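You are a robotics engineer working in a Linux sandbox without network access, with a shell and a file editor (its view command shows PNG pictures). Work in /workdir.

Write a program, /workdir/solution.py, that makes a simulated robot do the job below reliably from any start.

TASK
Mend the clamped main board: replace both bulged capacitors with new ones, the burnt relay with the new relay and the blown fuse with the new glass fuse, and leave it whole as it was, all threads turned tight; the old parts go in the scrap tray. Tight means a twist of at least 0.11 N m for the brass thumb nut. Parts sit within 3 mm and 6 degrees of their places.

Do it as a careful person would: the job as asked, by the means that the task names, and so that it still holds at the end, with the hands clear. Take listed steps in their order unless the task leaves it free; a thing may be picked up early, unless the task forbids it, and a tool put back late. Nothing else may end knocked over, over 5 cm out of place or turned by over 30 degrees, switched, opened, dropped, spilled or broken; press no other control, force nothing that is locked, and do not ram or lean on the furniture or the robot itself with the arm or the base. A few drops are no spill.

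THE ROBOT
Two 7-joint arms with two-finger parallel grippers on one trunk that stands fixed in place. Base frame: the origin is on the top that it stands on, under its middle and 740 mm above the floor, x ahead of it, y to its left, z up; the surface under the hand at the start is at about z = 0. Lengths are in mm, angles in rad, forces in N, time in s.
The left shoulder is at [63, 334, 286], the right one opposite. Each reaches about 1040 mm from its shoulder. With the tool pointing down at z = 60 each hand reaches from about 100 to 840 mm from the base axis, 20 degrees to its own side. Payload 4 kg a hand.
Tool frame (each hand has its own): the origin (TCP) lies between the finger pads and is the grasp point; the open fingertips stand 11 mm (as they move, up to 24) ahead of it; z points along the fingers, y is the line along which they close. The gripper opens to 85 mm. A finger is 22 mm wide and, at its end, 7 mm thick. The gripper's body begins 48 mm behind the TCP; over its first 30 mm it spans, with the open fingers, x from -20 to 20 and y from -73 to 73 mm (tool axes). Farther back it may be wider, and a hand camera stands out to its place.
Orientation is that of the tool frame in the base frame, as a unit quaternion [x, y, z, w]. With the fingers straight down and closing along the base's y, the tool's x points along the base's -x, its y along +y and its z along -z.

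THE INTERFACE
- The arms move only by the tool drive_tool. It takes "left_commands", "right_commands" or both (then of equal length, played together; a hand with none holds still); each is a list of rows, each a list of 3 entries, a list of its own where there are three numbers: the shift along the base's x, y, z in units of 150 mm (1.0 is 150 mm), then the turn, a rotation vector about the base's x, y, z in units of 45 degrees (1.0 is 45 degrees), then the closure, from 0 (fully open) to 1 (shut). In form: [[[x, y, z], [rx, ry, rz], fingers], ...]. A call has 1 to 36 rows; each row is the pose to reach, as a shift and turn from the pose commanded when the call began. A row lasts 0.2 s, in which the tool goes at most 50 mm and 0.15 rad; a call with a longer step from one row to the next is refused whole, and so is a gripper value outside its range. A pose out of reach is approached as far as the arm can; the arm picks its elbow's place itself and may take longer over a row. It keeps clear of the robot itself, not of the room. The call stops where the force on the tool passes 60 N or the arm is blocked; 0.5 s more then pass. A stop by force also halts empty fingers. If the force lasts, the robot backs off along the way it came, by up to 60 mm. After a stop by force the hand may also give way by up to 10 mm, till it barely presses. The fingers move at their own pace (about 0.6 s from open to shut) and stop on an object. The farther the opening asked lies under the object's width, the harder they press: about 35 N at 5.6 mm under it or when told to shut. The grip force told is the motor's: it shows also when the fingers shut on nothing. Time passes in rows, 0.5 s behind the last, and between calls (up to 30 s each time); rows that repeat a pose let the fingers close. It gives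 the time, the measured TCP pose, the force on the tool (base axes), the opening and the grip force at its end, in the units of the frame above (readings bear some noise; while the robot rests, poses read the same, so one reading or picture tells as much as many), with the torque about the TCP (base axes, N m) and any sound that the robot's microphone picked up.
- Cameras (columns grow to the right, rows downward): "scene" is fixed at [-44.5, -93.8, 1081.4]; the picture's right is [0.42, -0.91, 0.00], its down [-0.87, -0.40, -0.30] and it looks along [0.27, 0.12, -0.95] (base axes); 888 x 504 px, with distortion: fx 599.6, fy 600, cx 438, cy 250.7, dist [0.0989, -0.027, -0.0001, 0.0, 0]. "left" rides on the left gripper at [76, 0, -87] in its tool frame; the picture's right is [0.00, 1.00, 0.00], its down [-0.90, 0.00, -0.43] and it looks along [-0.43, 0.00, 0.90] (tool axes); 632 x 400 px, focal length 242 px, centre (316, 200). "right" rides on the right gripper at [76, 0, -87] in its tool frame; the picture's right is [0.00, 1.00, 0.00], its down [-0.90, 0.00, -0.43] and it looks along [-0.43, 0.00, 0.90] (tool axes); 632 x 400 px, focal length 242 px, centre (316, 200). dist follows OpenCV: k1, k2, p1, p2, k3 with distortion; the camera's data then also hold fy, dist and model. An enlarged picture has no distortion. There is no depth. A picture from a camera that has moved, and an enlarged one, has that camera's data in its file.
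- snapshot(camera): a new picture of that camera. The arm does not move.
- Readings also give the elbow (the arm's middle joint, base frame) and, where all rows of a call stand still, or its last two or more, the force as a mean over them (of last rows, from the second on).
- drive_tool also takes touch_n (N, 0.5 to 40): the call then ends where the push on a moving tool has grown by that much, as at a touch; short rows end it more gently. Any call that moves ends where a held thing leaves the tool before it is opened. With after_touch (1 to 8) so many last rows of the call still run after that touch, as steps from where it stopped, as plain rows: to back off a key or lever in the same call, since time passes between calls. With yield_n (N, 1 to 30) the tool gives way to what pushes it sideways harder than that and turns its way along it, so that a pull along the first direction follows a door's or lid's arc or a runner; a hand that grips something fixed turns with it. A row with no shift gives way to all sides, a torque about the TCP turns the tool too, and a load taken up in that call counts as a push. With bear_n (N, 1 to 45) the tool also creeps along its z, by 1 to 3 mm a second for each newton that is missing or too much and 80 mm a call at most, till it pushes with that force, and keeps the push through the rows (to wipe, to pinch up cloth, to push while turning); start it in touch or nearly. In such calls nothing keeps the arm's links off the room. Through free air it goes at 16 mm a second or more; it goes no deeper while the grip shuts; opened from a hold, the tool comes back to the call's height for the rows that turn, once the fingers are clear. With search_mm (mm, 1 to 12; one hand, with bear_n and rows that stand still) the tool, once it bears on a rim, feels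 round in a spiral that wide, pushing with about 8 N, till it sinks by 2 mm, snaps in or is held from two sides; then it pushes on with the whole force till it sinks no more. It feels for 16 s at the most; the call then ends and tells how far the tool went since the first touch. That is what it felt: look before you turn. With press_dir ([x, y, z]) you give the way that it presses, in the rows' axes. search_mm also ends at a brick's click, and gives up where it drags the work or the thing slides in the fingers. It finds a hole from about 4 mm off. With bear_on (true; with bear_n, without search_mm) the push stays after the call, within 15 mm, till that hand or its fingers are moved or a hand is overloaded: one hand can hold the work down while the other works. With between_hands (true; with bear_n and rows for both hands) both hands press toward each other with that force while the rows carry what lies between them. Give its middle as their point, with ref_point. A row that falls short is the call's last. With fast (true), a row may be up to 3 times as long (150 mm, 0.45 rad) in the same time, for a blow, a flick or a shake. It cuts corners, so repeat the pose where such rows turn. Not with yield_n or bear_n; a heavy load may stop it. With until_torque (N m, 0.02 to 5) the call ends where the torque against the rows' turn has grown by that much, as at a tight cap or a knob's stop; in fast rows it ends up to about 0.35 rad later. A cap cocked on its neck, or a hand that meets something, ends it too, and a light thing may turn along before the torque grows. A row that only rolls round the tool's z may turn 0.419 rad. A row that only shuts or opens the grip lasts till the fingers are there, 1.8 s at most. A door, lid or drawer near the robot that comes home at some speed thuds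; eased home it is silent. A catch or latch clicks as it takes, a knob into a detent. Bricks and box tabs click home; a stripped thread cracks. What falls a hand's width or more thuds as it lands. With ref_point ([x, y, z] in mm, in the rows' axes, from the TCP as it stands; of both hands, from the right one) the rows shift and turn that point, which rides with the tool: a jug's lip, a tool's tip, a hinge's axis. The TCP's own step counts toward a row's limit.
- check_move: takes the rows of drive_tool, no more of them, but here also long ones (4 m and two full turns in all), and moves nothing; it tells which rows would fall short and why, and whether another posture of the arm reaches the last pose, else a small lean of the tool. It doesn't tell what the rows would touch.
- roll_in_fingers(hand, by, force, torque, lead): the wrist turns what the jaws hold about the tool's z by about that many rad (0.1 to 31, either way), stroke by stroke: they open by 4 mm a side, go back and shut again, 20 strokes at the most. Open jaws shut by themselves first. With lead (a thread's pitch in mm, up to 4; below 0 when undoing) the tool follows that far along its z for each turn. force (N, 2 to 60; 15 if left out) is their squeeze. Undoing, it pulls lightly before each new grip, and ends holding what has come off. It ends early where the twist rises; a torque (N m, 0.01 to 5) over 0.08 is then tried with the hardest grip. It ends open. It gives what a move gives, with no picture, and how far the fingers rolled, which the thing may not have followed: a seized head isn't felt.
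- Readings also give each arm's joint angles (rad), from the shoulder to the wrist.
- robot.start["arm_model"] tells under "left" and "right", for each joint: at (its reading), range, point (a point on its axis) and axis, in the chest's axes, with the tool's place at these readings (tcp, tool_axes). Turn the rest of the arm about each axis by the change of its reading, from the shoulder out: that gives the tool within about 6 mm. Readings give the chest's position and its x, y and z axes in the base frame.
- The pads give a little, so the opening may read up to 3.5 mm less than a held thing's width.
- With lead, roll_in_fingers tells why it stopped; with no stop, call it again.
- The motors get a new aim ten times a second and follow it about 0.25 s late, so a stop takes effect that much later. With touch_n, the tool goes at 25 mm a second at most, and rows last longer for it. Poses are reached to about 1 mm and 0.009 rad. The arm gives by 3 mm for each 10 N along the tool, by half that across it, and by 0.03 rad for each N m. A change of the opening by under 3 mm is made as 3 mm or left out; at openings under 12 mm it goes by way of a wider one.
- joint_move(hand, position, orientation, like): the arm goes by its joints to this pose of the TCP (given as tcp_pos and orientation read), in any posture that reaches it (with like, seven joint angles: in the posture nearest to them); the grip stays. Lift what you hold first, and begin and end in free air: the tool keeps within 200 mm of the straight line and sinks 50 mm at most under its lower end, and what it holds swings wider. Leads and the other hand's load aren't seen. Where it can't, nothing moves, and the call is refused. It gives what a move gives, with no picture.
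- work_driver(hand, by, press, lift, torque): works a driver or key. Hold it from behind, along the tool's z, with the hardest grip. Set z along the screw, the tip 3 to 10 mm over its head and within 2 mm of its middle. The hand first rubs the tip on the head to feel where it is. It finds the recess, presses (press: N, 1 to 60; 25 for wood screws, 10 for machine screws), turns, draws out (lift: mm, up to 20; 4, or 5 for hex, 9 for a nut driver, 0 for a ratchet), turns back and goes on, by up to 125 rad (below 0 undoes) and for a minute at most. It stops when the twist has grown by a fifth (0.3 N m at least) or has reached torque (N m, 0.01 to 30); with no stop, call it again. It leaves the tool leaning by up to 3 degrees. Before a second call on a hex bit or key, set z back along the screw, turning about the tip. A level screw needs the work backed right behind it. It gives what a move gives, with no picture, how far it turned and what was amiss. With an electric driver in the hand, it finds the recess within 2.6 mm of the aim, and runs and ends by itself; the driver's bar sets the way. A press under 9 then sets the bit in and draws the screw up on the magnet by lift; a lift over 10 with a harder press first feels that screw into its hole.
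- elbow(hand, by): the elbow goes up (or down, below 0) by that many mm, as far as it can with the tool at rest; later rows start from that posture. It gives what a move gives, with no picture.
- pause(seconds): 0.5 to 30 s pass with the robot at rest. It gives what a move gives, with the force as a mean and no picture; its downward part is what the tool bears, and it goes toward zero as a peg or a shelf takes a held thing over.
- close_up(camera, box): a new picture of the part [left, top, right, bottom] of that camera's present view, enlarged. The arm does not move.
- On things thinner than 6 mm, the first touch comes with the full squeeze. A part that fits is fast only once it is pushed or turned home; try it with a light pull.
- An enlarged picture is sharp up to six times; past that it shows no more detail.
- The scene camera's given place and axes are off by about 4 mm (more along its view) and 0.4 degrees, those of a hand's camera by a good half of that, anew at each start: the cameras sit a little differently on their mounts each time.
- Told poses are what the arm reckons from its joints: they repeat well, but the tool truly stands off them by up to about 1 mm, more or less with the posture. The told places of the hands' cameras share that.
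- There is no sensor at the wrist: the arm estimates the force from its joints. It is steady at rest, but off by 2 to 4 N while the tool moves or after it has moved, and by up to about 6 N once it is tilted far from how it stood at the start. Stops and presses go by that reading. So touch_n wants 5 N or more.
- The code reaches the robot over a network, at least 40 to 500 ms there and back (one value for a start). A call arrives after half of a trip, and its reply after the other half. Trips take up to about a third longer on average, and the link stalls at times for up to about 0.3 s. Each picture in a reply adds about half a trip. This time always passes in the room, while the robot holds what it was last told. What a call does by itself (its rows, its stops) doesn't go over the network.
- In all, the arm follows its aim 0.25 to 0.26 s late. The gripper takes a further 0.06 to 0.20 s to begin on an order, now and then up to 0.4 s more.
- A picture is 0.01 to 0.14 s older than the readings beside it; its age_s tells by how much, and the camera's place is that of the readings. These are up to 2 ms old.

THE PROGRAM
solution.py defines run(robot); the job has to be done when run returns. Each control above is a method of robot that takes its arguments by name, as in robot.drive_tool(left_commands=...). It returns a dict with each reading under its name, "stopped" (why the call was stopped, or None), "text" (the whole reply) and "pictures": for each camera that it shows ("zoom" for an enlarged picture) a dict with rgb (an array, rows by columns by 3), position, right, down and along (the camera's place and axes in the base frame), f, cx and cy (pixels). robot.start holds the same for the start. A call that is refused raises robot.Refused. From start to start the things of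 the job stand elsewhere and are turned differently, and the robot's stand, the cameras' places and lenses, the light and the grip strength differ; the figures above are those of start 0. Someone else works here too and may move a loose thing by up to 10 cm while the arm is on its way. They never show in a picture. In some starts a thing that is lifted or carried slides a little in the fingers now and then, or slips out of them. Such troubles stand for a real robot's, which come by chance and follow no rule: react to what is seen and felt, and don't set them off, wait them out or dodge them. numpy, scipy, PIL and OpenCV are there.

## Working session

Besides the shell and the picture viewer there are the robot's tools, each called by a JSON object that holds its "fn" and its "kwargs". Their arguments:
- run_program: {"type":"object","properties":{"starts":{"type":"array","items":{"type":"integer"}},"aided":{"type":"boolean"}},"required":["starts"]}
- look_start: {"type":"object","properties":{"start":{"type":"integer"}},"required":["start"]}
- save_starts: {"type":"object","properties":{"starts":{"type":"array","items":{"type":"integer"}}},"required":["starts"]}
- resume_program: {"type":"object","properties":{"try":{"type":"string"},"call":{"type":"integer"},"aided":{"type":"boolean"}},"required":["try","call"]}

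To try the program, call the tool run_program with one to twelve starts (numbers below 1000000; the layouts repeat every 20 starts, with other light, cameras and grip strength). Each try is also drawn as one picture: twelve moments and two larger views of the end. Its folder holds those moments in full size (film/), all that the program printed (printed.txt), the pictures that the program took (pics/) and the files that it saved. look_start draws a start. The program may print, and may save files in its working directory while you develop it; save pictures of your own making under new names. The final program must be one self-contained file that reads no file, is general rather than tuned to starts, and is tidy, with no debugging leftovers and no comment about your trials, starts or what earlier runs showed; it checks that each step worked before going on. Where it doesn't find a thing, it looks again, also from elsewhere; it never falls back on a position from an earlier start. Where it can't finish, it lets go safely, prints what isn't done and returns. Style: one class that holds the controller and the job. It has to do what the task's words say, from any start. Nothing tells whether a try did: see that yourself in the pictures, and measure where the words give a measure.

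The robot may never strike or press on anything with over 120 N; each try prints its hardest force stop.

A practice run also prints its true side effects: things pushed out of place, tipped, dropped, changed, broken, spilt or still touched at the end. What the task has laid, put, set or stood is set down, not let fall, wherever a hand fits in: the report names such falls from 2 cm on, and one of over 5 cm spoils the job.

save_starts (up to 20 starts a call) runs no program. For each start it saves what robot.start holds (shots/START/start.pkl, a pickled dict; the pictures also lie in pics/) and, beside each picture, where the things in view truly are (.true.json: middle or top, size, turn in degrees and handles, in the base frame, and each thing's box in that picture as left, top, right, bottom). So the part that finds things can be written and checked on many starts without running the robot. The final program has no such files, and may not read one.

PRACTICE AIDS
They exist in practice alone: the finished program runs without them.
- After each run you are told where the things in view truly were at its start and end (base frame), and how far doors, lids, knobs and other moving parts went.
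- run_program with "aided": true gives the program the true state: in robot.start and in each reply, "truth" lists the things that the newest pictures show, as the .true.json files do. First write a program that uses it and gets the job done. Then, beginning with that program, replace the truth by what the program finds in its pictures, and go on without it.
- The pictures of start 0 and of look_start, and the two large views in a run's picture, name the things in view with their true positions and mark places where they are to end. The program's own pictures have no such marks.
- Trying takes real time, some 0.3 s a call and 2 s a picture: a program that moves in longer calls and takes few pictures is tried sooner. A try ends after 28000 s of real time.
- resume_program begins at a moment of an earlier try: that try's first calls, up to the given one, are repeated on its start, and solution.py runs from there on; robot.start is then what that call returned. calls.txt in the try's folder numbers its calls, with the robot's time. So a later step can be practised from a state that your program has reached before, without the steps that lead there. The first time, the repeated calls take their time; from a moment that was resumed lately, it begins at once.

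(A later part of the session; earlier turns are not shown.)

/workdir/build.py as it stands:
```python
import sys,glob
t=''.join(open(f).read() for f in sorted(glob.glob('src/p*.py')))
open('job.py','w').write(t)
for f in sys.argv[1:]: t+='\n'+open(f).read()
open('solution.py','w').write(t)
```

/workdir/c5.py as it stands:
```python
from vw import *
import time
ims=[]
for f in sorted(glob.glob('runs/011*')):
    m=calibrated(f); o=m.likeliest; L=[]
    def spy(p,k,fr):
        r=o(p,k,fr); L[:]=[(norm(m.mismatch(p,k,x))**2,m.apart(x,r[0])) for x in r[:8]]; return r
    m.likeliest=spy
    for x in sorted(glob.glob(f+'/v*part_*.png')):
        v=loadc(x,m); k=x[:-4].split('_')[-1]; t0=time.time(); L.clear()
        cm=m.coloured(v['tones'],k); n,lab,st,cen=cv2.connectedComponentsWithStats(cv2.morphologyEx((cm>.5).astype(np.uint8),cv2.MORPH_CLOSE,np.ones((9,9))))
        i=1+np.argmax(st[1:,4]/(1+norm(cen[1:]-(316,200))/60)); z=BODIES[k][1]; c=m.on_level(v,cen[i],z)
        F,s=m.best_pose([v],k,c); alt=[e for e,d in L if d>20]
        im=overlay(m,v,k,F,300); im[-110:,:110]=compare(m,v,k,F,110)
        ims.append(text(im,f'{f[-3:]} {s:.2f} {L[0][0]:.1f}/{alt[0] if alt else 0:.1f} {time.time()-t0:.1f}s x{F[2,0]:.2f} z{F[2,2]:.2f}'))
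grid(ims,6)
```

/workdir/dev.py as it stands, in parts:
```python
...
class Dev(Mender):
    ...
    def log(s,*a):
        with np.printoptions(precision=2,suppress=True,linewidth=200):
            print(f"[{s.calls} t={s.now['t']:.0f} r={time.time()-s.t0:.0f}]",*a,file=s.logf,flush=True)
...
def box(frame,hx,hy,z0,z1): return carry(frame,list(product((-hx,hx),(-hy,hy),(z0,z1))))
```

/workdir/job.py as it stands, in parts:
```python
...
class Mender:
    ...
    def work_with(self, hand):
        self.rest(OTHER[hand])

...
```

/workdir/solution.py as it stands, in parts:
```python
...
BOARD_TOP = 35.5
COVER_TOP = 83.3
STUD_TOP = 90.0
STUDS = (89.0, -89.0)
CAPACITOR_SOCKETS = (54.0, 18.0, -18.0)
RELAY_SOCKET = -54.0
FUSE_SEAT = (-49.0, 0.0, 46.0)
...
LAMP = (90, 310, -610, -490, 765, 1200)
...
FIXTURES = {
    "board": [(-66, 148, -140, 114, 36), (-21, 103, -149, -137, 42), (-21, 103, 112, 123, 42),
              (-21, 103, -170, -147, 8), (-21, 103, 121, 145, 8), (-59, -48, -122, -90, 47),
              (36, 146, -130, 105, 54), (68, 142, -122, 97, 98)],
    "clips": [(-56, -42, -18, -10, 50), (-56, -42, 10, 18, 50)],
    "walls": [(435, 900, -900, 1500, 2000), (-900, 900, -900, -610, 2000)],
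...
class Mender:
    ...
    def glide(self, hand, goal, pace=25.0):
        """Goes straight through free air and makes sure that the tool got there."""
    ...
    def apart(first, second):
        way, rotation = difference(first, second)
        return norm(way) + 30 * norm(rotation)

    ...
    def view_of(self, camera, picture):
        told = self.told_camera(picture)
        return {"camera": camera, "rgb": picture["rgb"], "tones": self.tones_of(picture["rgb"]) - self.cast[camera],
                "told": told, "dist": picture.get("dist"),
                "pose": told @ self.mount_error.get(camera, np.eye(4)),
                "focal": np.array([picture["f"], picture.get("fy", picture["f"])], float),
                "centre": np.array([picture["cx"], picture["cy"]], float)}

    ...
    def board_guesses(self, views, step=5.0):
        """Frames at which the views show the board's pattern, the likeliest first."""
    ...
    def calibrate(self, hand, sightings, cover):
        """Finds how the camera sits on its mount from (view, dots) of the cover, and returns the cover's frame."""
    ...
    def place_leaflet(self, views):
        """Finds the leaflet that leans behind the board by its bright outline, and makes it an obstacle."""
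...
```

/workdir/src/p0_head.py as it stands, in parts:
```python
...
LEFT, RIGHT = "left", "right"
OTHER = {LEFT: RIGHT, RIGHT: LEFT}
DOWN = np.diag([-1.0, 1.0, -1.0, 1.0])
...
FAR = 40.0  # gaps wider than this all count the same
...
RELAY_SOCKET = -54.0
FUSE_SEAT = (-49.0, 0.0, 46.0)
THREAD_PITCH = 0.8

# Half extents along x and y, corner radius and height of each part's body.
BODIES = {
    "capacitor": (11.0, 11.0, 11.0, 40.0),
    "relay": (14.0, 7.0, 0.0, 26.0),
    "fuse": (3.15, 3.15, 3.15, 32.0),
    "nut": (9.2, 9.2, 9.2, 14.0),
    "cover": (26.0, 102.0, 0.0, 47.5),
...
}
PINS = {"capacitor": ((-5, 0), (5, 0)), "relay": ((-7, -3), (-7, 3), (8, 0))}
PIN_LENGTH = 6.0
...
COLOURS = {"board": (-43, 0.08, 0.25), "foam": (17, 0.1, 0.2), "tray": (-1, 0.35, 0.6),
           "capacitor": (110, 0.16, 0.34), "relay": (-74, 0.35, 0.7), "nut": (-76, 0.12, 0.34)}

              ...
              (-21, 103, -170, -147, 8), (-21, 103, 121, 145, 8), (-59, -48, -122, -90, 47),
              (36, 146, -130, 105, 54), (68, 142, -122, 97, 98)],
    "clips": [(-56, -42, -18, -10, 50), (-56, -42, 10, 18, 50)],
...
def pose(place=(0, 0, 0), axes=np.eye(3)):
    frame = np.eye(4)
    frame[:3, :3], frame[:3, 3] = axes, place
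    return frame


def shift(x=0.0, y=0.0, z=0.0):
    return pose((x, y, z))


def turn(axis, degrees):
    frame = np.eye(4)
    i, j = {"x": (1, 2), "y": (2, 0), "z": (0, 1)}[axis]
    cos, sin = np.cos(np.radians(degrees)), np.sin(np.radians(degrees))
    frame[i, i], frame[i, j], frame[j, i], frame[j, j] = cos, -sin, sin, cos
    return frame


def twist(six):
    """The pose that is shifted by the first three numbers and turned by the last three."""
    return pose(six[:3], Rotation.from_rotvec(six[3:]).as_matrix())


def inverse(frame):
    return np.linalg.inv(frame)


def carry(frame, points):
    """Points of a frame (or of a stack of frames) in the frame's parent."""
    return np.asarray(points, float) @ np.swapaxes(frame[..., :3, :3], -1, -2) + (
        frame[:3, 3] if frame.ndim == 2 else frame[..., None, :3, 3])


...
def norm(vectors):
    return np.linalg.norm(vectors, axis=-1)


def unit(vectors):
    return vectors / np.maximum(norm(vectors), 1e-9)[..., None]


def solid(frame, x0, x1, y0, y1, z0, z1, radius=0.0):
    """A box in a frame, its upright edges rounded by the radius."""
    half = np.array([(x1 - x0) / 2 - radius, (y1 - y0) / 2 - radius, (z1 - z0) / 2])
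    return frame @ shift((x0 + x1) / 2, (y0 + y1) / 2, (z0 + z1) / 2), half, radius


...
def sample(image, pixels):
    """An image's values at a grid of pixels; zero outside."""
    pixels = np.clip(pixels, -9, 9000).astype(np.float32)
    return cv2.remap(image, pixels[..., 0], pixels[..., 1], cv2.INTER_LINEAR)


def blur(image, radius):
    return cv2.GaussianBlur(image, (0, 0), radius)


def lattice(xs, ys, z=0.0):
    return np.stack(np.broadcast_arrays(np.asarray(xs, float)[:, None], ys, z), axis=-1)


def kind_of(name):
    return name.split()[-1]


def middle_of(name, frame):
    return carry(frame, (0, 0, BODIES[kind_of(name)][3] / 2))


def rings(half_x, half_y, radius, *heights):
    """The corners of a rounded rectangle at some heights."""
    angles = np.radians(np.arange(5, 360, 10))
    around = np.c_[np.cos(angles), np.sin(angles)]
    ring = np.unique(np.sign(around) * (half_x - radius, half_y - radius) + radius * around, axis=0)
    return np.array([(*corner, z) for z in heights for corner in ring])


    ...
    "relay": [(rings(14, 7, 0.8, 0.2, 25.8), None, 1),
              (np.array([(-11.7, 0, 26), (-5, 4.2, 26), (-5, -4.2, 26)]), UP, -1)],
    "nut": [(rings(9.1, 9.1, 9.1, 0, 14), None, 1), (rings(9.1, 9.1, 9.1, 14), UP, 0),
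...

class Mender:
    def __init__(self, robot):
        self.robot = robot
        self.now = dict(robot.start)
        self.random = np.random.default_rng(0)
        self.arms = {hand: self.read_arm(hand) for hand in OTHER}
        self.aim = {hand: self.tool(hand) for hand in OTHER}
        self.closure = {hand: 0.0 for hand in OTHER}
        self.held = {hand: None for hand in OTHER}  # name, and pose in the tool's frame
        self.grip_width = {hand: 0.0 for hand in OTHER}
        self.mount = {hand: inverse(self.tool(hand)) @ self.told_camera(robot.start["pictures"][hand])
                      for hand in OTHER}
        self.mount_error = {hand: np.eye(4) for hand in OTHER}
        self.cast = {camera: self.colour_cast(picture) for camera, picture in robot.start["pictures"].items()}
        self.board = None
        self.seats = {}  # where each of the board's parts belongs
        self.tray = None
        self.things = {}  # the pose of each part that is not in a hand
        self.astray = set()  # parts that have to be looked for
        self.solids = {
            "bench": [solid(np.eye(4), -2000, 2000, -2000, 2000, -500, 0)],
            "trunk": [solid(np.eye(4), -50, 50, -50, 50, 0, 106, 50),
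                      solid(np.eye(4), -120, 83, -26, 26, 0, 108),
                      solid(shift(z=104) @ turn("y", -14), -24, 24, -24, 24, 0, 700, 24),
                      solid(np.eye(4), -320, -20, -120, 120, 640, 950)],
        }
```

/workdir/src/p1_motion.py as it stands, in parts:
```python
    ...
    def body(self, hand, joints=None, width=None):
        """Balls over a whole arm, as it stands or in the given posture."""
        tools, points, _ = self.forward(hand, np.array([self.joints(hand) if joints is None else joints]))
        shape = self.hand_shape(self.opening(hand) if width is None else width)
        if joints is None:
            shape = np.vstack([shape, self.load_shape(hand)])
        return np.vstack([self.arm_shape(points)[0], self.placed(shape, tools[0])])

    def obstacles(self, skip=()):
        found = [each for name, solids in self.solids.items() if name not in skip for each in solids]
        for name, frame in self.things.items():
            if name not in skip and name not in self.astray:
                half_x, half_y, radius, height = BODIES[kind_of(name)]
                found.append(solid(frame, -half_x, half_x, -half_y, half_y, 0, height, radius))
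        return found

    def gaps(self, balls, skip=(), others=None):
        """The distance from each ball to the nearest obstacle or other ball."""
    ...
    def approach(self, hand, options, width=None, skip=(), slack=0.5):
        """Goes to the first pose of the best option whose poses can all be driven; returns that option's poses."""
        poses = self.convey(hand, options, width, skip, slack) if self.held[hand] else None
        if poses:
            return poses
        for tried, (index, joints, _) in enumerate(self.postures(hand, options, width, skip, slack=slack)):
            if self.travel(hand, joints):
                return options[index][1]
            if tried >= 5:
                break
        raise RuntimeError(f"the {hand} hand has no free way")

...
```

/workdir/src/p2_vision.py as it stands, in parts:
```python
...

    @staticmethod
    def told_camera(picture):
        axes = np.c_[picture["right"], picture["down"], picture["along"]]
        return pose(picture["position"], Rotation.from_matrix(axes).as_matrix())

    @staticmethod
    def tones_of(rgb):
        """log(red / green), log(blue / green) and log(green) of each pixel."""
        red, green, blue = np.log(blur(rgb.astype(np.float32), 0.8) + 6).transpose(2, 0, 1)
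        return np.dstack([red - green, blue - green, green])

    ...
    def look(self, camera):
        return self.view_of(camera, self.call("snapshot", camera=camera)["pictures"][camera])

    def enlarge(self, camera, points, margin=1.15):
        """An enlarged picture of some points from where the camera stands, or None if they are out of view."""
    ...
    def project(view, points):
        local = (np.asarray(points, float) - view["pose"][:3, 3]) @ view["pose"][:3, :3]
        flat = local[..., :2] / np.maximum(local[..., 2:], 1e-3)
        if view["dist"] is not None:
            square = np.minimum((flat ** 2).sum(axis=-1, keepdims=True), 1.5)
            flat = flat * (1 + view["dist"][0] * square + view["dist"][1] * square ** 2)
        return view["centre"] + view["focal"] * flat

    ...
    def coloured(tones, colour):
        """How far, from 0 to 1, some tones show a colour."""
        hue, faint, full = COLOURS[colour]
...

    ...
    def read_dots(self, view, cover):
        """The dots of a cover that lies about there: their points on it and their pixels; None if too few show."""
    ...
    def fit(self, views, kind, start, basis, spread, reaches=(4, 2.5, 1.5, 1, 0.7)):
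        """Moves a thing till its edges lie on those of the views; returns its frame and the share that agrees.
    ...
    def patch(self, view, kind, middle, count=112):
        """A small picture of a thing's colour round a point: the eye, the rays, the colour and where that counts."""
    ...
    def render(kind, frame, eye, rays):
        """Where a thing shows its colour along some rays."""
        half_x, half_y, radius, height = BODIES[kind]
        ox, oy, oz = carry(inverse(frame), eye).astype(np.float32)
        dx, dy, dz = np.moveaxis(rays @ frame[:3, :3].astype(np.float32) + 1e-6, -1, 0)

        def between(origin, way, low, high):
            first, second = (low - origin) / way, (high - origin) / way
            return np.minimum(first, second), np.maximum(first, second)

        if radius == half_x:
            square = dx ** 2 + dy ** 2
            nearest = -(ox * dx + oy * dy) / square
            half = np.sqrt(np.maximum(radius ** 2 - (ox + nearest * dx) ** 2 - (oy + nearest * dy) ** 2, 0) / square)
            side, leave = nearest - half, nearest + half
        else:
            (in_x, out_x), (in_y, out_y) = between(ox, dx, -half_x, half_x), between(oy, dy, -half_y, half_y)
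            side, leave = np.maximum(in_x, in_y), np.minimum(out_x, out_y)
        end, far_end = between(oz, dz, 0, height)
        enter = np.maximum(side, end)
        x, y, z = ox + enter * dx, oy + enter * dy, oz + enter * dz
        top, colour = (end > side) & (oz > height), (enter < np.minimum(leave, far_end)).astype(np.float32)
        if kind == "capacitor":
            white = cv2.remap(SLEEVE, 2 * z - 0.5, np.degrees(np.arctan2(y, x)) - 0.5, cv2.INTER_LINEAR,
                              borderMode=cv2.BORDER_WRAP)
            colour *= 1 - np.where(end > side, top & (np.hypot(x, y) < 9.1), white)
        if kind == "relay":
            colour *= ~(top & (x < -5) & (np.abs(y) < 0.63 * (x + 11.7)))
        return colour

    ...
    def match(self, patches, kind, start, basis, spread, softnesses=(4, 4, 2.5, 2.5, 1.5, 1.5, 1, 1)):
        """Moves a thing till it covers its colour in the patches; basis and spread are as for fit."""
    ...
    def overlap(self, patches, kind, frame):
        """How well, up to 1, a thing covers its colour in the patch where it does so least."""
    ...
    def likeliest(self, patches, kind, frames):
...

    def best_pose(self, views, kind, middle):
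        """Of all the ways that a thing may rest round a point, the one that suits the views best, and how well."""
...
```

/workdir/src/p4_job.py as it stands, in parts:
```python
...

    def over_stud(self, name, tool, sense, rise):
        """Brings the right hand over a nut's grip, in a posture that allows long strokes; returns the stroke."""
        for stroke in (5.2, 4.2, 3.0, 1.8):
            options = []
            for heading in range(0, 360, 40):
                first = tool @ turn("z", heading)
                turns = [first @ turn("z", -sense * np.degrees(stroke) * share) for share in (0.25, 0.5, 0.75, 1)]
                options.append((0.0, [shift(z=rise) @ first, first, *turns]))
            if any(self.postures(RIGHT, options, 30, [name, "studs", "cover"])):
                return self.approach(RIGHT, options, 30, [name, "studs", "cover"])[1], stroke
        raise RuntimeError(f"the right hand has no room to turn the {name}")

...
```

View /workdir/v/a.png

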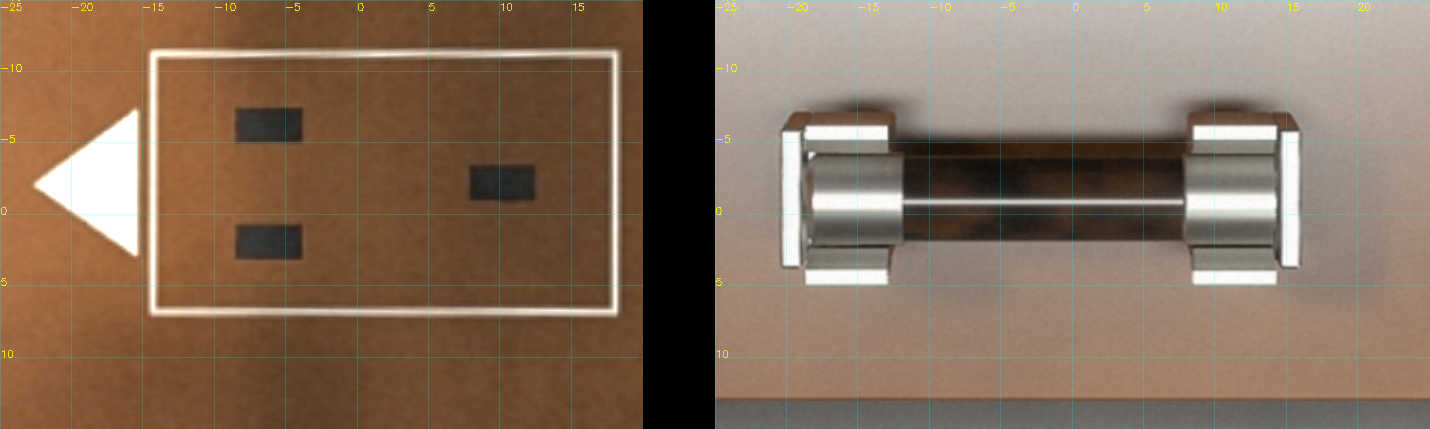

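```bash
cd /workdir
python3 - <<'E'
p='src/p0_head.py'; t=open(p).read()
t=t.replace('''"relay": ((-7, -3), (-7, 3), (8, 0))}''','''"relay": ((-8, -4), (-8, 4), (8, 0))}
HOLES = {"capacitor": (3.0, 3.0), "relay": (4.6, 2.4)}''')
t=t.replace('"relay": (-74, 0.35, 0.7)','"relay": (-71, 0.2, 0.45)')
t=t.replace("[(-11.7, 0, 26), (-5, 4.2, 26), (-5, -4.2, 26)]","[(-11.2, 0, 26), (-4.6, 4.4, 26), (-4.6, -4.4, 26)]")
t=t.replace("(36, 146, -130, 105, 54), (68, 142, -122, 97, 98)],","(36, 146, -130, 105, 40), (52, 146, -130, 105, 54)],\n    \"tall parts\": [(68, 142, -122, 97, 98)],")
t=t.replace('''FUSE_SEAT = (-49.0, 0.0, 46.0)
''','''FUSE_SEAT = (-49.0, 0.0, 46.0)
SPARE_FUSE = (-85.5, 2.5, 31.0)  # in the foam's frame
''')
t=t.replace('''        self.tray = None
''','')
t=t.replace('''def middle_of(name, frame):
    return carry(frame, (0, 0, BODIES[kind_of(name)][3] / 2))
''','''def middle_of(name, frame):
    return carry(frame, (0, 0, BODIES[kind_of(name)][3] / 2))


def corners_of(name, frame, spare=0.0):
    half_x, half_y, _, height = BODIES[kind_of(name)]
    return carry(frame, rings(half_x + spare, half_y + spare, 0, -spare, height + spare))
''')
open(p,'w').write(t)

p='src/p1_motion.py'; t=open(p).read()
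t=t.replace('''                found.append(solid(frame, -half_x, half_x, -half_y, half_y, 0, height, radius))
''','''                if name == "tray":
                    found += [solid(frame, side * half_x - 2.5, side * half_x + 2.5, -half_y, half_y, 0, height)
                              for side in (0.98, -0.98)]
                    found += [solid(frame, -half_x, half_x, side * half_y - 2.5, side * half_y + 2.5, 0, height)
                              for side in (0.98, -0.98)]
                    height = 4
                found.append(solid(frame, -half_x, half_x, -half_y, half_y, 0, height, radius))
''')
open(p,'w').write(t)

p='src/p2_vision.py'; t=open(p).read()
t=t.replace("(x < -5) & (np.abs(y) < 0.63 * (x + 11.7))","(x < -4.6) & (np.abs(y) < 0.67 * (x + 11.2))")
t=t.replace("np.where(end > side, top & (np.hypot(x, y) < 9.1), white)","np.where(end > side, np.where(top, np.hypot(x, y) < 9.1, 0.3), white)")
a=t.index("    @staticmethod\n    def on_level"); b=t.index("    @staticmethod\n    def coloured")
t=t[:a]+'''    @staticmethod
    def rays(view, pixels):
        """The directions in which a camera sees some pixels."""
        flat = bent = (np.asarray(pixels, float) - view["centre"]) / view["focal"]
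        for _ in range(0 if view["dist"] is None else 4):
            square = (flat ** 2).sum(axis=-1, keepdims=True)
            flat = bent / (1 + view["dist"][0] * square + view["dist"][1] * square ** 2)
        return unit(np.concatenate([flat, np.ones_like(flat[..., :1])], axis=-1) @ view["pose"][:3, :3].T)

'''+t[b:]
open(p,'w').write(t)

open('src/p2x_finding.py','w').write('''
    # ---------------------------------------------------------------- finding things

    def view_from(self, hand, target, distance, headings=range(0, 360, 45), slants=(14, 30, 0), skip=()):
        """Moves a hand's camera to a clear sight of a point, preferring the earlier slants; tells whether it could."""
        sight, eye = turn("y", -14)[:3, 2], self.mount[hand][:3, 3]
        ways = list(product(headings, enumerate(slants), (distance, 0.8 * distance, 1.25 * distance)))
        tools = np.array([shift(*target) @ turn("z", heading) @ turn("y", 14 - slant) @ DOWN
                          @ shift(*-(eye + far * sight)) for heading, (_, slant), far in ways])
        lines = np.linspace(carry(tools, [eye])[:, 0], target, 40, axis=1)
        spread = np.broadcast_to(np.linspace(14, 4, 40)[:, None], lines.shape[:2] + (1,))
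        room = self.gaps(np.concatenate([lines, spread], axis=2), skip, self.body(OTHER[hand]))
        room = np.where(norm(lines - target) > 22, room, FAR).min(axis=1)
        options = [(0.7 * rank + (far != distance) + max(0, 4 - gap) / 3, [tool])
                   for (_, (rank, _), far), tool, gap in zip(ways, tools, room) if gap > -5]
        try:
            self.approach(hand, options, slack=8)
        except NoWay:
            return False
        return True

    def blobs(self, view, kind):
        """The rays toward patches of a thing's colour, and the solid angles that these fill."""
        mask = (blur(self.coloured(view["tones"], kind), 1) > 0.45).astype(np.uint8)
        size = 1 + 2 * int(view["focal"][0] / 150)
        _, _, stats, centres = cv2.connectedComponentsWithStats(
            cv2.morphologyEx(mask, cv2.MORPH_CLOSE, np.ones((size, size))))
        large = np.flatnonzero(stats[1:, cv2.CC_STAT_AREA] >= 10) + 1
        rays = self.rays(view, centres[large])
        return rays, stats[large, cv2.CC_STAT_AREA] / view["focal"].prod() * (rays @ view["pose"][:3, 2]) ** 3

    def spots_of(self, view, name):
        """Where the view shows patches of a thing's colour and size, at places where such a thing may lie."""
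        kind, eye = kind_of(name), view["pose"][:3, 3]
        half_x, half_y, _, height = BODIES[kind]
        area, rise = 2 * half_x * max(height, 2 * half_y), min(half_y, height / 2)
        known = [middle_of(other, frame) for other, frame in self.things.items()
                 if kind_of(other) == kind and other != name and other not in self.astray]
        unlikely = ("leaflet", "trunk", "next bench", "walls", "tall parts", "studs")
        likely = [each for each in (*self.solids, *self.things) if each not in unlikely]
        spots = []
        for ray, filled in zip(*self.blobs(view, kind)):
            line = np.c_[eye + np.outer(np.arange(40, 1500, 3), ray), np.full(487, rise)]
            steps = np.flatnonzero(self.gaps(line, [*unlikely, name]) < 0)
            if len(steps) and self.gaps(line[:steps[0] + 1] * [1, 1, 1, 0], likely).min() > 0:
                spot = line[steps[0], :3]
                x, y, _ = carry(inverse(self.board), spot)
                if (0.25 < filled * norm(spot - eye) ** 2 / area < 2.2 and x > -350 and y < 400
                        and all(norm(spot - other) > 1.6 * half_x for other in known)):
                    spots.append(spot)
        return spots

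    def examine(self, name, spot):
        """Looks at a spot from several sides; the pose of the thing if that is what lies there, else None."""
        kind = kind_of(name)
        half_x, _, _, height = BODIES[kind]
        large = half_x > 30
        for hand in [hand for hand in (RIGHT, LEFT) if not self.held[hand]]:
            self.work_with(hand)
            views, weights, pull = [], np.eye(3) / 100, spot / 100
            for heading in (0, 120, 240):
                if len(views) == 1 + (not large) + (kind == "relay"):
                    break
                if not self.view_from(hand, spot, 190 + half_x, heading + np.array([0, 25, -25, 50, -50]),
                                      (14, 30) if large else (32, 20, 8), [name]):
                    continue
                view = self.enlarge(hand, spot + (max(half_x, height / 2) + 22) * np.vstack([np.eye(3), -np.eye(3)]))
                (rays, filled), eye = self.blobs(view, kind), view["pose"][:3, 3]
                if not len(rays):
                    break
                ray = rays[np.argmax(filled / (1 + (norm(np.cross(rays, spot - eye)) / half_x) ** 4))]
                across = np.eye(3) - np.outer(ray, ray)
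                views, weights, pull = views + [view], weights + across, pull + across @ eye
                spot = np.linalg.solve(weights, pull)
            else:
                if not views:
                    continue
            if not views:
                return None
            frame, share = self.best_pose(views, kind, spot)
            return frame if share > 0.66 else None
        return None

    def search(self, name):
        """Finds a thing: first in what the cameras show as they stand, then from places round where it last was."""
        self.astray.add(name)
        last = middle_of(name, self.things[name]) if name in self.things else carry(self.board, (0, -200, 0))
        stations = carry(self.board, [(x, y, 20) for x in (-110, 110) for y in (-400, -220, -40, 140, 290)])
        stations = [None, last * [1, 1, 0] + [0, 0, 30], *sorted(stations, key=lambda station: norm(station - last))]
        seen = []
        for station in stations:
            hands = [hand for hand in (RIGHT, LEFT) if not self.held[hand]]
            if station is None:
                cameras = [*hands, "scene"]
            else:
                cameras = next(([hand] for hand in hands if self.work_with(hand) or self.view_from(hand, station, 280)), [])
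            for view in [self.look(camera) for camera in cameras]:
                if name == "cover":
                    frames = (self.cover_in(view, self.things[name]),)
                else:
                    spots = sorted(self.spots_of(view, name), key=lambda spot: norm(spot - last))
                    spots = [spot for spot in spots if all(norm(spot - other) > 20 for other in seen)]
                    seen += spots
                    frames = (self.examine(name, spot) for spot in spots)
                for frame in frames:
                    if frame is not None:
                        self.things[name] = frame
                        return self.astray.remove(name)
        raise RuntimeError(f"the {name} is nowhere to be seen")

    def cover_in(self, view, guess, least=100):
        """The cover's pose from its dots, or None if fewer than so many show."""
        dots = self.read_dots(view, guess)
        if dots is None or len(dots[0]) < least:
            return None
        top = guess @ shift(z=BODIES["cover"][3])
        points, spread = dots[0] - (0, 0, BODIES["cover"][3]), np.array([20, 20, 20, 0.1, 0.1, 0.3])
        six = least_squares(lambda six: np.r_[(self.project(view, carry(top @ twist(six), points)) - dots[1]).ravel(),
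                                              six / spread / 10], np.zeros(6), x_scale=spread).x
        return top @ twist(six) @ shift(z=-BODIES["cover"][3])

    def glance(self, hand, name):
        """Checks on a thing from where the hand stands and corrects its pose; tells whether it is still there."""
        kind, frame = kind_of(name), self.things[name]
        if frame is self.seats.get(name) and kind != "fuse":
            return True
        view = self.enlarge(hand, corners_of(name, frame, 8))
        basis, spread = shift(*middle_of(name, frame)), (3, 3, 0.3, 0.7, 0.7, 6)
        if view is None:
            return False
        if kind == "cover":
            frame = self.cover_in(view, frame, 60)
            found = frame is not None
        elif kind == "fuse":
            frame, share = self.fit([view], kind, frame, basis, (1.5, 1.5, 0.2, 0.3, 0.3, 1), (2.5, 1.5, 1, 0.7, 0.5))
            found = share > 0.35
        else:
            patches = [self.patch(view, kind, basis[:3, 3])]
            frame = self.match(patches, kind, frame, basis, spread)
            found = self.overlap(patches, kind, frame) > 0.68
        if found:
            self.things[name] = frame
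        return found

    def measure_hold(self, hand):
        """Measures how a part sits between the fingers."""
        name, grip = self.held[hand]
        kind, tool = kind_of(name), self.tool(hand)
        if name in self.worn:
            return
        frame = tool @ grip
        view = self.enlarge(hand, corners_of(name, frame, 4), 1)
        if kind == "cover":
            seen = self.cover_in(view, frame, 40)
            frame = frame if seen is None else seen
        else:
            across = tool[:3, 1]
            along = frame[:3, 2] if abs(grip[1, 2]) < 0.7 else frame[:3, 0]
            basis = pose(middle_of(name, frame), np.c_[np.cross(across, along), across, along])
            spread = (2, 0.3, 2, 0.5, 5, 5 if kind == "capacitor" else 0.5)
            if kind in COLOURS:
                frame = self.match([self.patch(view, kind, basis[:3, 3])], kind, frame, basis, spread)
                spread = (0.7, 0.3, 0.7, 0.5, 2, 0.3)
            frame = self.fit([view], kind, frame, basis, spread, (1.5, 1, 0.7, 0.5))[0]
        self.held[hand] = name, inverse(tool) @ frame

    def sight_in_hand(self, looker, frame, name):
        """The pose of a part whose top faces a hand's camera, from about that frame."""
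        kind = kind_of(name)
        view = self.enlarge(looker, corners_of(name, frame, 6))
        basis = frame @ shift(z=BODIES[kind][3] / 2)
        patches = [self.patch(view, kind, basis[:3, 3])]
        rolls = (0, 180) if kind == "relay" else (0,)
        frames = [self.match(patches, kind, frame @ turn("z", roll), basis, (2, 2, 1, 1.5, 1.5, 2)) for roll in rolls]
        return self.likeliest(patches, kind, frames)[0]

    def find_holes(self, hand, kind, seat, step=0.1):
        """A socket's frame as the hand's camera sees it."""
        view = self.enlarge(hand, carry(seat, rings(16, 12, 0, 0)))
        offsets = np.arange(-60, 61) * step
        size = tuple(int(side / step) // 2 * 2 + 1 for side in HOLES[kind][::-1])
        scores = 0
        for x, y in PINS[kind]:
            tones = sample(view["tones"], self.project(view, carry(seat, lattice(x + offsets, y + offsets))))
            bright = np.ascontiguousarray(tones[..., 2] + tones[..., 0])
            scores += cv2.blur(bright, (size[0] + 10, size[1] + 10)) - cv2.blur(bright, size)
        scores = scores[35:-35, 35:-35]
        row, column = np.unravel_index(scores.argmax(), scores.shape)
        return seat @ shift(offsets[35 + row], offsets[35 + column]) if scores.max() > 0.05 * len(PINS[kind]) else seat

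    def tray_spots(self, hand):
        """Spots (crowding, point) on the tray's floor."""
        for _ in range(2):
            tray = self.things["tray"]
            views = [self.enlarge(camera, corners_of("tray", tray, 10)) for camera in ("scene", *OTHER)]
            floor = carry(tray, lattice(np.arange(-72, 73, 3), np.arange(-57, 58, 3), 10))
            free = np.max([sample(self.coloured(view["tones"], "tray"), self.project(view, floor))
                           for view in views if view], axis=0) > 0.4
            if free.mean() > 0.6:
                break
            self.search("tray")
        room = 3 * cv2.distanceTransform(np.pad(free, 1).astype(np.uint8), cv2.DIST_L2, 3)[1:-1, 1:-1]
        return [(max(0, 32 - room[row, column]) / 4, floor[row, column] - (0, 0, 6))
                for row in range(10, 39, 7) for column in (10, 19, 28)]
''')
p='src/p0_head.py'; t=open(p).read()
t=t.replace('''class Mender:
''','''class NoWay(RuntimeError):
    """No collision-free way was found, and nothing has been touched."""


class Mender:
''').replace('''        self.astray = set()  # parts that have to be looked for
''','''        self.astray = set()  # parts that have to be looked for
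        self.worn = set()  # parts that are to be scrapped
''')
open(p,'w').write(t)
p='src/p1_motion.py'; t=open(p).read()
t=t.replace('raise RuntimeError(f"the {hand} hand has no free way")','raise NoWay(f"the {hand} hand has no free way")')
open(p,'w').write(t)
E
grep -n "viewpoints\|on_level" src/*.py
```

```text
(no output)
```

```bash
cd /workdir && python3 - <<'E'
p='src/p4_job.py'; t=open(p).read()
a=t.index("    def over_stud")
head='''
    # ---------------------------------------------------------------- getting to know the bench

    def furnish(self, cover):
        """Lays the fixtures and the board's own parts out round the seated cover's frame."""
        self.board = board = shift(*cover[:2, 3]) @ turn("z", np.degrees(np.arctan2(cover[1, 0], cover[0, 0])))
        for name, boxes in FIXTURES.items():
            self.solids[name] = [solid(board, *box[:4], -20, box[4]) for box in boxes]
        self.solids["lamp"] = [solid(board, *LAMP)]
        self.solids["studs"] = [solid(board @ shift(y=y), -5, 5, -5, 5, 0, STUD_TOP, 5) for y in STUDS]
        self.seats = {"cover": board @ shift(z=COVER_TOP - BODIES["cover"][3]),
                      "relay": board @ shift(0, RELAY_SOCKET, BOARD_TOP),
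                      "fuse": board @ shift(*FUSE_SEAT) @ turn("x", 90) @ shift(z=-BODIES["fuse"][3] / 2)}
        for side, y in zip(("left", "right"), STUDS):
            self.seats[side + " nut"] = board @ shift(0, y, COVER_TOP)
        for side, y in zip(("left", "middle", "right"), CAPACITOR_SOCKETS):
            self.seats[side + " capacitor"] = board @ shift(0, y, BOARD_TOP)
        self.things.update(self.seats)

    def find_board(self):
        """Finds the board and the leaflet without going near them; returns the views that showed them."""
        views = [self.view_of(camera, picture) for camera, picture in self.robot.start["pictures"].items()]
        for _ in range(4):
            for guess in self.board_guesses(views)[:4]:
                guess = guess @ shift(z=COVER_TOP - BODIES["cover"][3])
                for camera in (RIGHT, "scene", LEFT):
                    cover = self.cover_in(self.enlarge(camera, corners_of("cover", guess, 15)), guess, 50)
                    if cover is not None:
                        self.furnish(guess if self.apart(cover, guess) > 25 else cover)
                        self.place_leaflet(views)
                        return views
            for hand in OTHER:
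                self.glide(hand, shift(-60, 0, 25) @ self.aim[hand])
            views = [self.look(camera) for camera in (RIGHT, "scene", LEFT)]
        raise RuntimeError("the board is nowhere to be seen")

    def study_cover(self, hand):
        """Calibrates a hand's camera on the cover's dots; returns the cover's frame and some wide views."""
        self.work_with(hand)
        cover, sightings, views = self.seats["cover"], [], []
        for heading in (0, 90, -90, 180, 45, -45):
            headings = heading + np.degrees(np.arctan2(cover[1, 0], cover[0, 0])) + np.array([0, 20, -20])
            if len(sightings) < 3 and self.view_from(hand, carry(cover, (0, 0, 48)), 200, headings, (14, 24, 4)):
                view = self.enlarge(hand, corners_of("cover", cover), 1.05)
                dots = self.read_dots(view, cover)
                if dots and len(dots[0]) > 110:
                    sightings.append((view, dots))
                    cover = self.calibrate(hand, sightings, cover)
                    views.append(self.look(hand))
        if len(sightings) < 2:
            raise RuntimeError(f"the {hand} camera gets no good sight of the cover")
        return cover, views

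    def find_spare_fuse(self):
        """The new fuse is clipped on that end of the foam which shows less of the foam's colour."""
        self.search("foam")
        ends = [self.things["foam"] @ turn("z", heading) @ shift(*SPARE_FUSE) for heading in (0, 180)]
        views = [self.look(RIGHT), self.look("scene")]
        pink = [np.max([sample(self.coloured(view["tones"], "foam"),
                               self.project(view, carry(end, lattice([-2, 0, 2], np.arange(-15, 16)))))
                        for view in views], axis=0).mean() for end in ends]
        end = ends[np.argmin(pink)]
        self.things["new fuse"] = end @ turn("x", 90) @ shift(z=-BODIES["fuse"][3] / 2)
        self.solids["spare clips"] = [solid(end, -7, 7, y, y + 8, -11, 4) for y in (-18, 10)]

    def set_up(self):
        views = self.find_board()
        for hand in (LEFT, RIGHT):
            cover, seen = self.study_cover(hand)
            views += seen
            self.furnish(cover)
        self.place_leaflet(views)
        self.search("tray")
        self.find_spare_fuse()
        for name in ("first new capacitor", "second new capacitor", "new relay"):
            self.search(name)

    # ---------------------------------------------------------------- nuts and cover

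'''
open(p,'w').write(head+t[a:])
E
cat > d3.py <<'E'
def run(robot):
    s=Dev(robot); T={}
    oc=s.call
    def call(c,**k):
        r=oc(c,**k)
        for t in r.get('truth',[]): T[(t['name'],tuple(t.get('centre',t.get('top'))))]=t
        return r
    s.call=call
    os_=s.search
    def search(n): s.tag=n; t=s.now['t']; os_(n); s.log('FOUND',n,s.now['t']-t,middle_of(n,s.things[n]),s.things[n][:3,2],s.things[n][:3,0])
    s.search=search
    ob=s.best_pose
    def bp(v,k,m): r=ob(v,k,m); s.log('best',k,len(v),m,r[1]); return r
    s.best_pose=bp
    try: s.set_up()
    except Exception: traceback.print_exc(limit=-3)
    pickle.dump(dict(things=s.things,solids=s.solids,board=s.board,seats=s.seats,mount_error=s.mount_error,truth=list(T.values()),now={k:v for k,v in s.now.items() if k!='pictures'}),open('state.pkl','wb'))
    print('calls',s.calls,'t',s.now['t'],'real',round(time.time()-s.t0))
E
python3 build.py dev.py d3.py && python3 -m pyflakes solution.py 2>&1 | head
```

```text
python3.13: No module named pyflakes
```

{"fn": "run_program", "kwargs": {"starts": [200,202,209], "aided": true}}

```text
start 200: the program ran to its end; ended at 168 s after 72 calls; force stops 0; side effects: none; picture: runs/013_start200/film.png
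truly, at the start (base frame, mm): shield cover middle [240.0, 30.0, 60.0], turned -90.0 degrees; filter capacitor middle [309.0, -311.0, 11.0], turned 36.0 degrees; filter capacitor middle [134.0, -269.0, 11.0], turned 42.0 degrees; relay middle [196.0, -131.0, 7.0], turned 106.0 degrees; glass fuse middle [194.0, -230.0, 31.0], turned -90.0 degrees; brass thumb nut middle [240.0, 119.0, 90.0], turned -90.0 degrees; brass thumb nut middle [240.0, -59.0, 90.0], turned -90.0 degrees; blown fuse middle [191.0, 30.0, 46.0], turned -90.0 degrees; scrap top [370.0, 280.0, 4.0], turned -90.0 degrees; main board leaflet middle [516.0, -33.0, 133.0], turned -98.0 degrees; scrap tray middle [370.0, 280.0, 14.0], turned -90.0 degrees; lock ring middle [430.0, 465.0, 6.0], turned -90.0 degrees; six-pole ring middle [285.0, 470.0, 21.0], turned -90.0 degrees; magnet sleeve middle [430.0, 540.0, 15.0], turned -90.0 degrees; button board middle [361.0, 580.0, 28.0], turned -90.0 degrees; purity ring middle [285.0, 540.0, 21.0], turned -90.0 degrees
truly, at the end (base frame, mm): shield cover middle [240.0, 30.0, 60.0], turned -90.0 degrees; filter capacitor middle [309.0, -311.0, 11.0], turned 36.0 degrees; filter capacitor middle [134.0, -269.0, 11.0], turned 42.0 degrees; relay middle [196.0, -131.0, 7.0], turned 106.0 degrees; glass fuse middle [194.0, -230.0, 31.0], turned -90.0 degrees; brass thumb nut middle [240.0, 119.0, 90.0], turned -90.0 degrees; brass thumb nut middle [240.0, -59.0, 90.0], turned -90.0 degrees; blown fuse middle [191.0, 30.0, 46.0], turned -90.0 degrees; scrap top [370.0, 280.0, 4.0], turned -90.0 degrees; main board leaflet middle [516.0, -33.0, 133.0], turned -98.0 degrees; button board middle [361.0, 580.0, 28.0], turned -90.0 degrees; six-pole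 ring middle [285.0, 470.0, 21.0], turned -90.0 degrees; purity ring middle [285.0, 540.0, 21.0], turned -90.0 degrees; magnet sleeve middle [430.0, 540.0, 15.0], turned -90.0 degrees; lock ring middle [430.0, 465.0, 6.0], turned -90.0 degrees; television leaflet middle [578.0, 630.0, 133.0], turned -90.0 degrees
calls 72 t 167.7 real 270

start 202: the program ran to its end; ended at 148 s after 65 calls; force stops 0; side effects: none; picture: runs/013_start202/film.png
truly, at the start (base frame, mm): shield cover middle [190.0, 80.0, 60.0], turned -90.0 degrees; filter capacitor middle [318.0, -221.0, 11.0], turned -88.0 degrees; filter capacitor middle [88.0, -160.0, 11.0], turned 125.0 degrees; glass fuse middle [144.0, -180.0, 31.0], turned -90.0 degrees; brass thumb nut middle [190.0, 169.0, 90.0], turned -90.0 degrees; brass thumb nut middle [190.0, -9.0, 90.0], turned -90.0 degrees; blown fuse middle [141.0, 80.0, 46.0], turned -90.0 degrees; scrap top [320.0, 330.0, 4.0], turned -90.0 degrees; main board leaflet middle [497.0, 15.0, 133.0], turned -82.0 degrees; lock ring middle [380.0, 515.0, 6.0], turned -90.0 degrees; magnet sleeve middle [380.0, 590.0, 15.0], turned -90.0 degrees; television leaflet middle [529.0, 680.0, 133.0], turned -90.0 degrees; button board middle [311.0, 630.0, 28.0], turned -90.0 degrees; scrap tray middle [320.0, 330.0, 14.0], turned -90.0 degrees; six-pole ring middle [235.0, 520.0, 21.0], turned -90.0 degrees; purity ring middle [235.0, 590.0, 21.0], turned -90.0 degrees
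truly, at the end (base frame, mm): shield cover middle [190.0, 80.0, 60.0], turned -90.0 degrees; filter capacitor middle [318.0, -221.0, 11.0], turned -88.0 degrees; filter capacitor middle [88.0, -160.0, 11.0], turned 125.0 degrees; relay middle [100.0, -61.0, 7.0], turned -79.0 degrees; glass fuse middle [144.0, -180.0, 31.0], turned -90.0 degrees; brass thumb nut middle [190.0, 169.0, 90.0], turned -90.0 degrees; brass thumb nut middle [190.0, -9.0, 90.0], turned -90.0 degrees; blown fuse middle [141.0, 80.0, 46.0], turned -90.0 degrees; scrap top [320.0, 330.0, 4.0], turned -90.0 degrees; lock ring middle [380.0, 515.0, 6.0], turned -90.0 degrees; magnet sleeve middle [380.0, 590.0, 15.0], turned -90.0 degrees; television leaflet middle [529.0, 680.0, 133.0], turned -90.0 degrees; button board middle [311.0, 630.0, 28.0], turned -90.0 degrees; six-pole ring middle [235.0, 520.0, 21.0], turned -90.0 degrees; purity ring middle [235.0, 590.0, 21.0], turned -90.0 degrees; main board leaflet middle [497.0, 15.0, 133.0], turned -82.0 degrees
calls 65 t 148.1 real 250

start 209: the program ran to its end; ended at 321 s after 138 calls; force stops 0; side effects: none; picture: runs/013_start209/film.png
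truly, at the start (base frame, mm): shield cover middle [190.0, 30.0, 60.0], turned -90.0 degrees; filter capacitor middle [124.0, -136.0, 11.0], turned -28.0 degrees; filter capacitor middle [386.0, -262.0, 11.0], turned 127.0 degrees; relay middle [83.0, 21.0, 7.0], turned -80.0 degrees; glass fuse middle [144.0, -230.0, 31.0], turned -90.0 degrees; brass thumb nut middle [190.0, 119.0, 90.0], turned -90.0 degrees; brass thumb nut middle [190.0, -59.0, 90.0], turned -90.0 degrees; blown fuse middle [141.0, 30.0, 46.0], turned -90.0 degrees; scrap top [320.0, 280.0, 4.0], turned -90.0 degrees; main board leaflet middle [519.0, -30.0, 133.0], turned -90.0 degrees; scrap tray middle [320.0, 280.0, 14.0], turned -90.0 degrees; lock ring middle [380.0, 465.0, 6.0], turned -90.0 degrees; six-pole ring middle [235.0, 470.0, 21.0], turned -90.0 degrees; magnet sleeve middle [380.0, 540.0, 15.0], turned -90.0 degrees; four-pole ring middle [155.0, 470.0, 21.0], turned -90.0 degrees; purity ring middle [235.0, 540.0, 21.0], turned -90.0 degrees
truly, at the end (base frame, mm): shield cover middle [190.0, 30.0, 60.0], turned -90.0 degrees; filter capacitor middle [124.0, -136.0, 11.0], turned -28.0 degrees; filter capacitor middle [386.0, -262.0, 11.0], turned 127.0 degrees; relay middle [83.0, 21.0, 7.0], turned -80.0 degrees; glass fuse middle [144.0, -230.0, 31.0], turned -90.0 degrees; brass thumb nut middle [190.0, 119.0, 90.0], turned -90.0 degrees; brass thumb nut middle [190.0, -59.0, 90.0], turned -90.0 degrees; blown fuse middle [141.0, 30.0, 46.0], turned -90.0 degrees; scrap tray middle [320.0, 280.0, 14.0], turned -90.0 degrees; television leaflet middle [529.0, 630.0, 133.0], turned -90.0 degrees; button board middle [311.0, 580.0, 28.0], turned -90.0 degrees;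 magnet sleeve middle [380.0, 540.0, 15.0], turned -90.0 degrees; lock ring middle [380.0, 465.0, 6.0], turned -90.0 degrees; main board leaflet middle [519.0, -30.0, 133.0], turned -90.0 degrees; six-pole ring middle [235.0, 470.0, 21.0], turned -90.0 degrees; purity ring middle [235.0, 540.0, 21.0], turned -90.0 degrees
Traceback (most recent call last):
  File "solution.py", line 1613, in set_up
    self.search(name)
    ~~~~~~~~~~~^^^^^^
  File "solution.py", line 1713, in search
    def search(n): s.tag=n; t=s.now['t']; os_(n); s.log('FOUND',n,s.now['t']-t,middle_of(n,s.things[n]),s.things[n][:3,2],s.things[n][:3,0])
                                          ~~~^^^
  File "solution.py", line 1155, in search
    raise RuntimeError(f"the {name} is nowhere to be seen")
RuntimeError: the new relay is nowhere to be seen
calls 138 t 320.4 real 527
```

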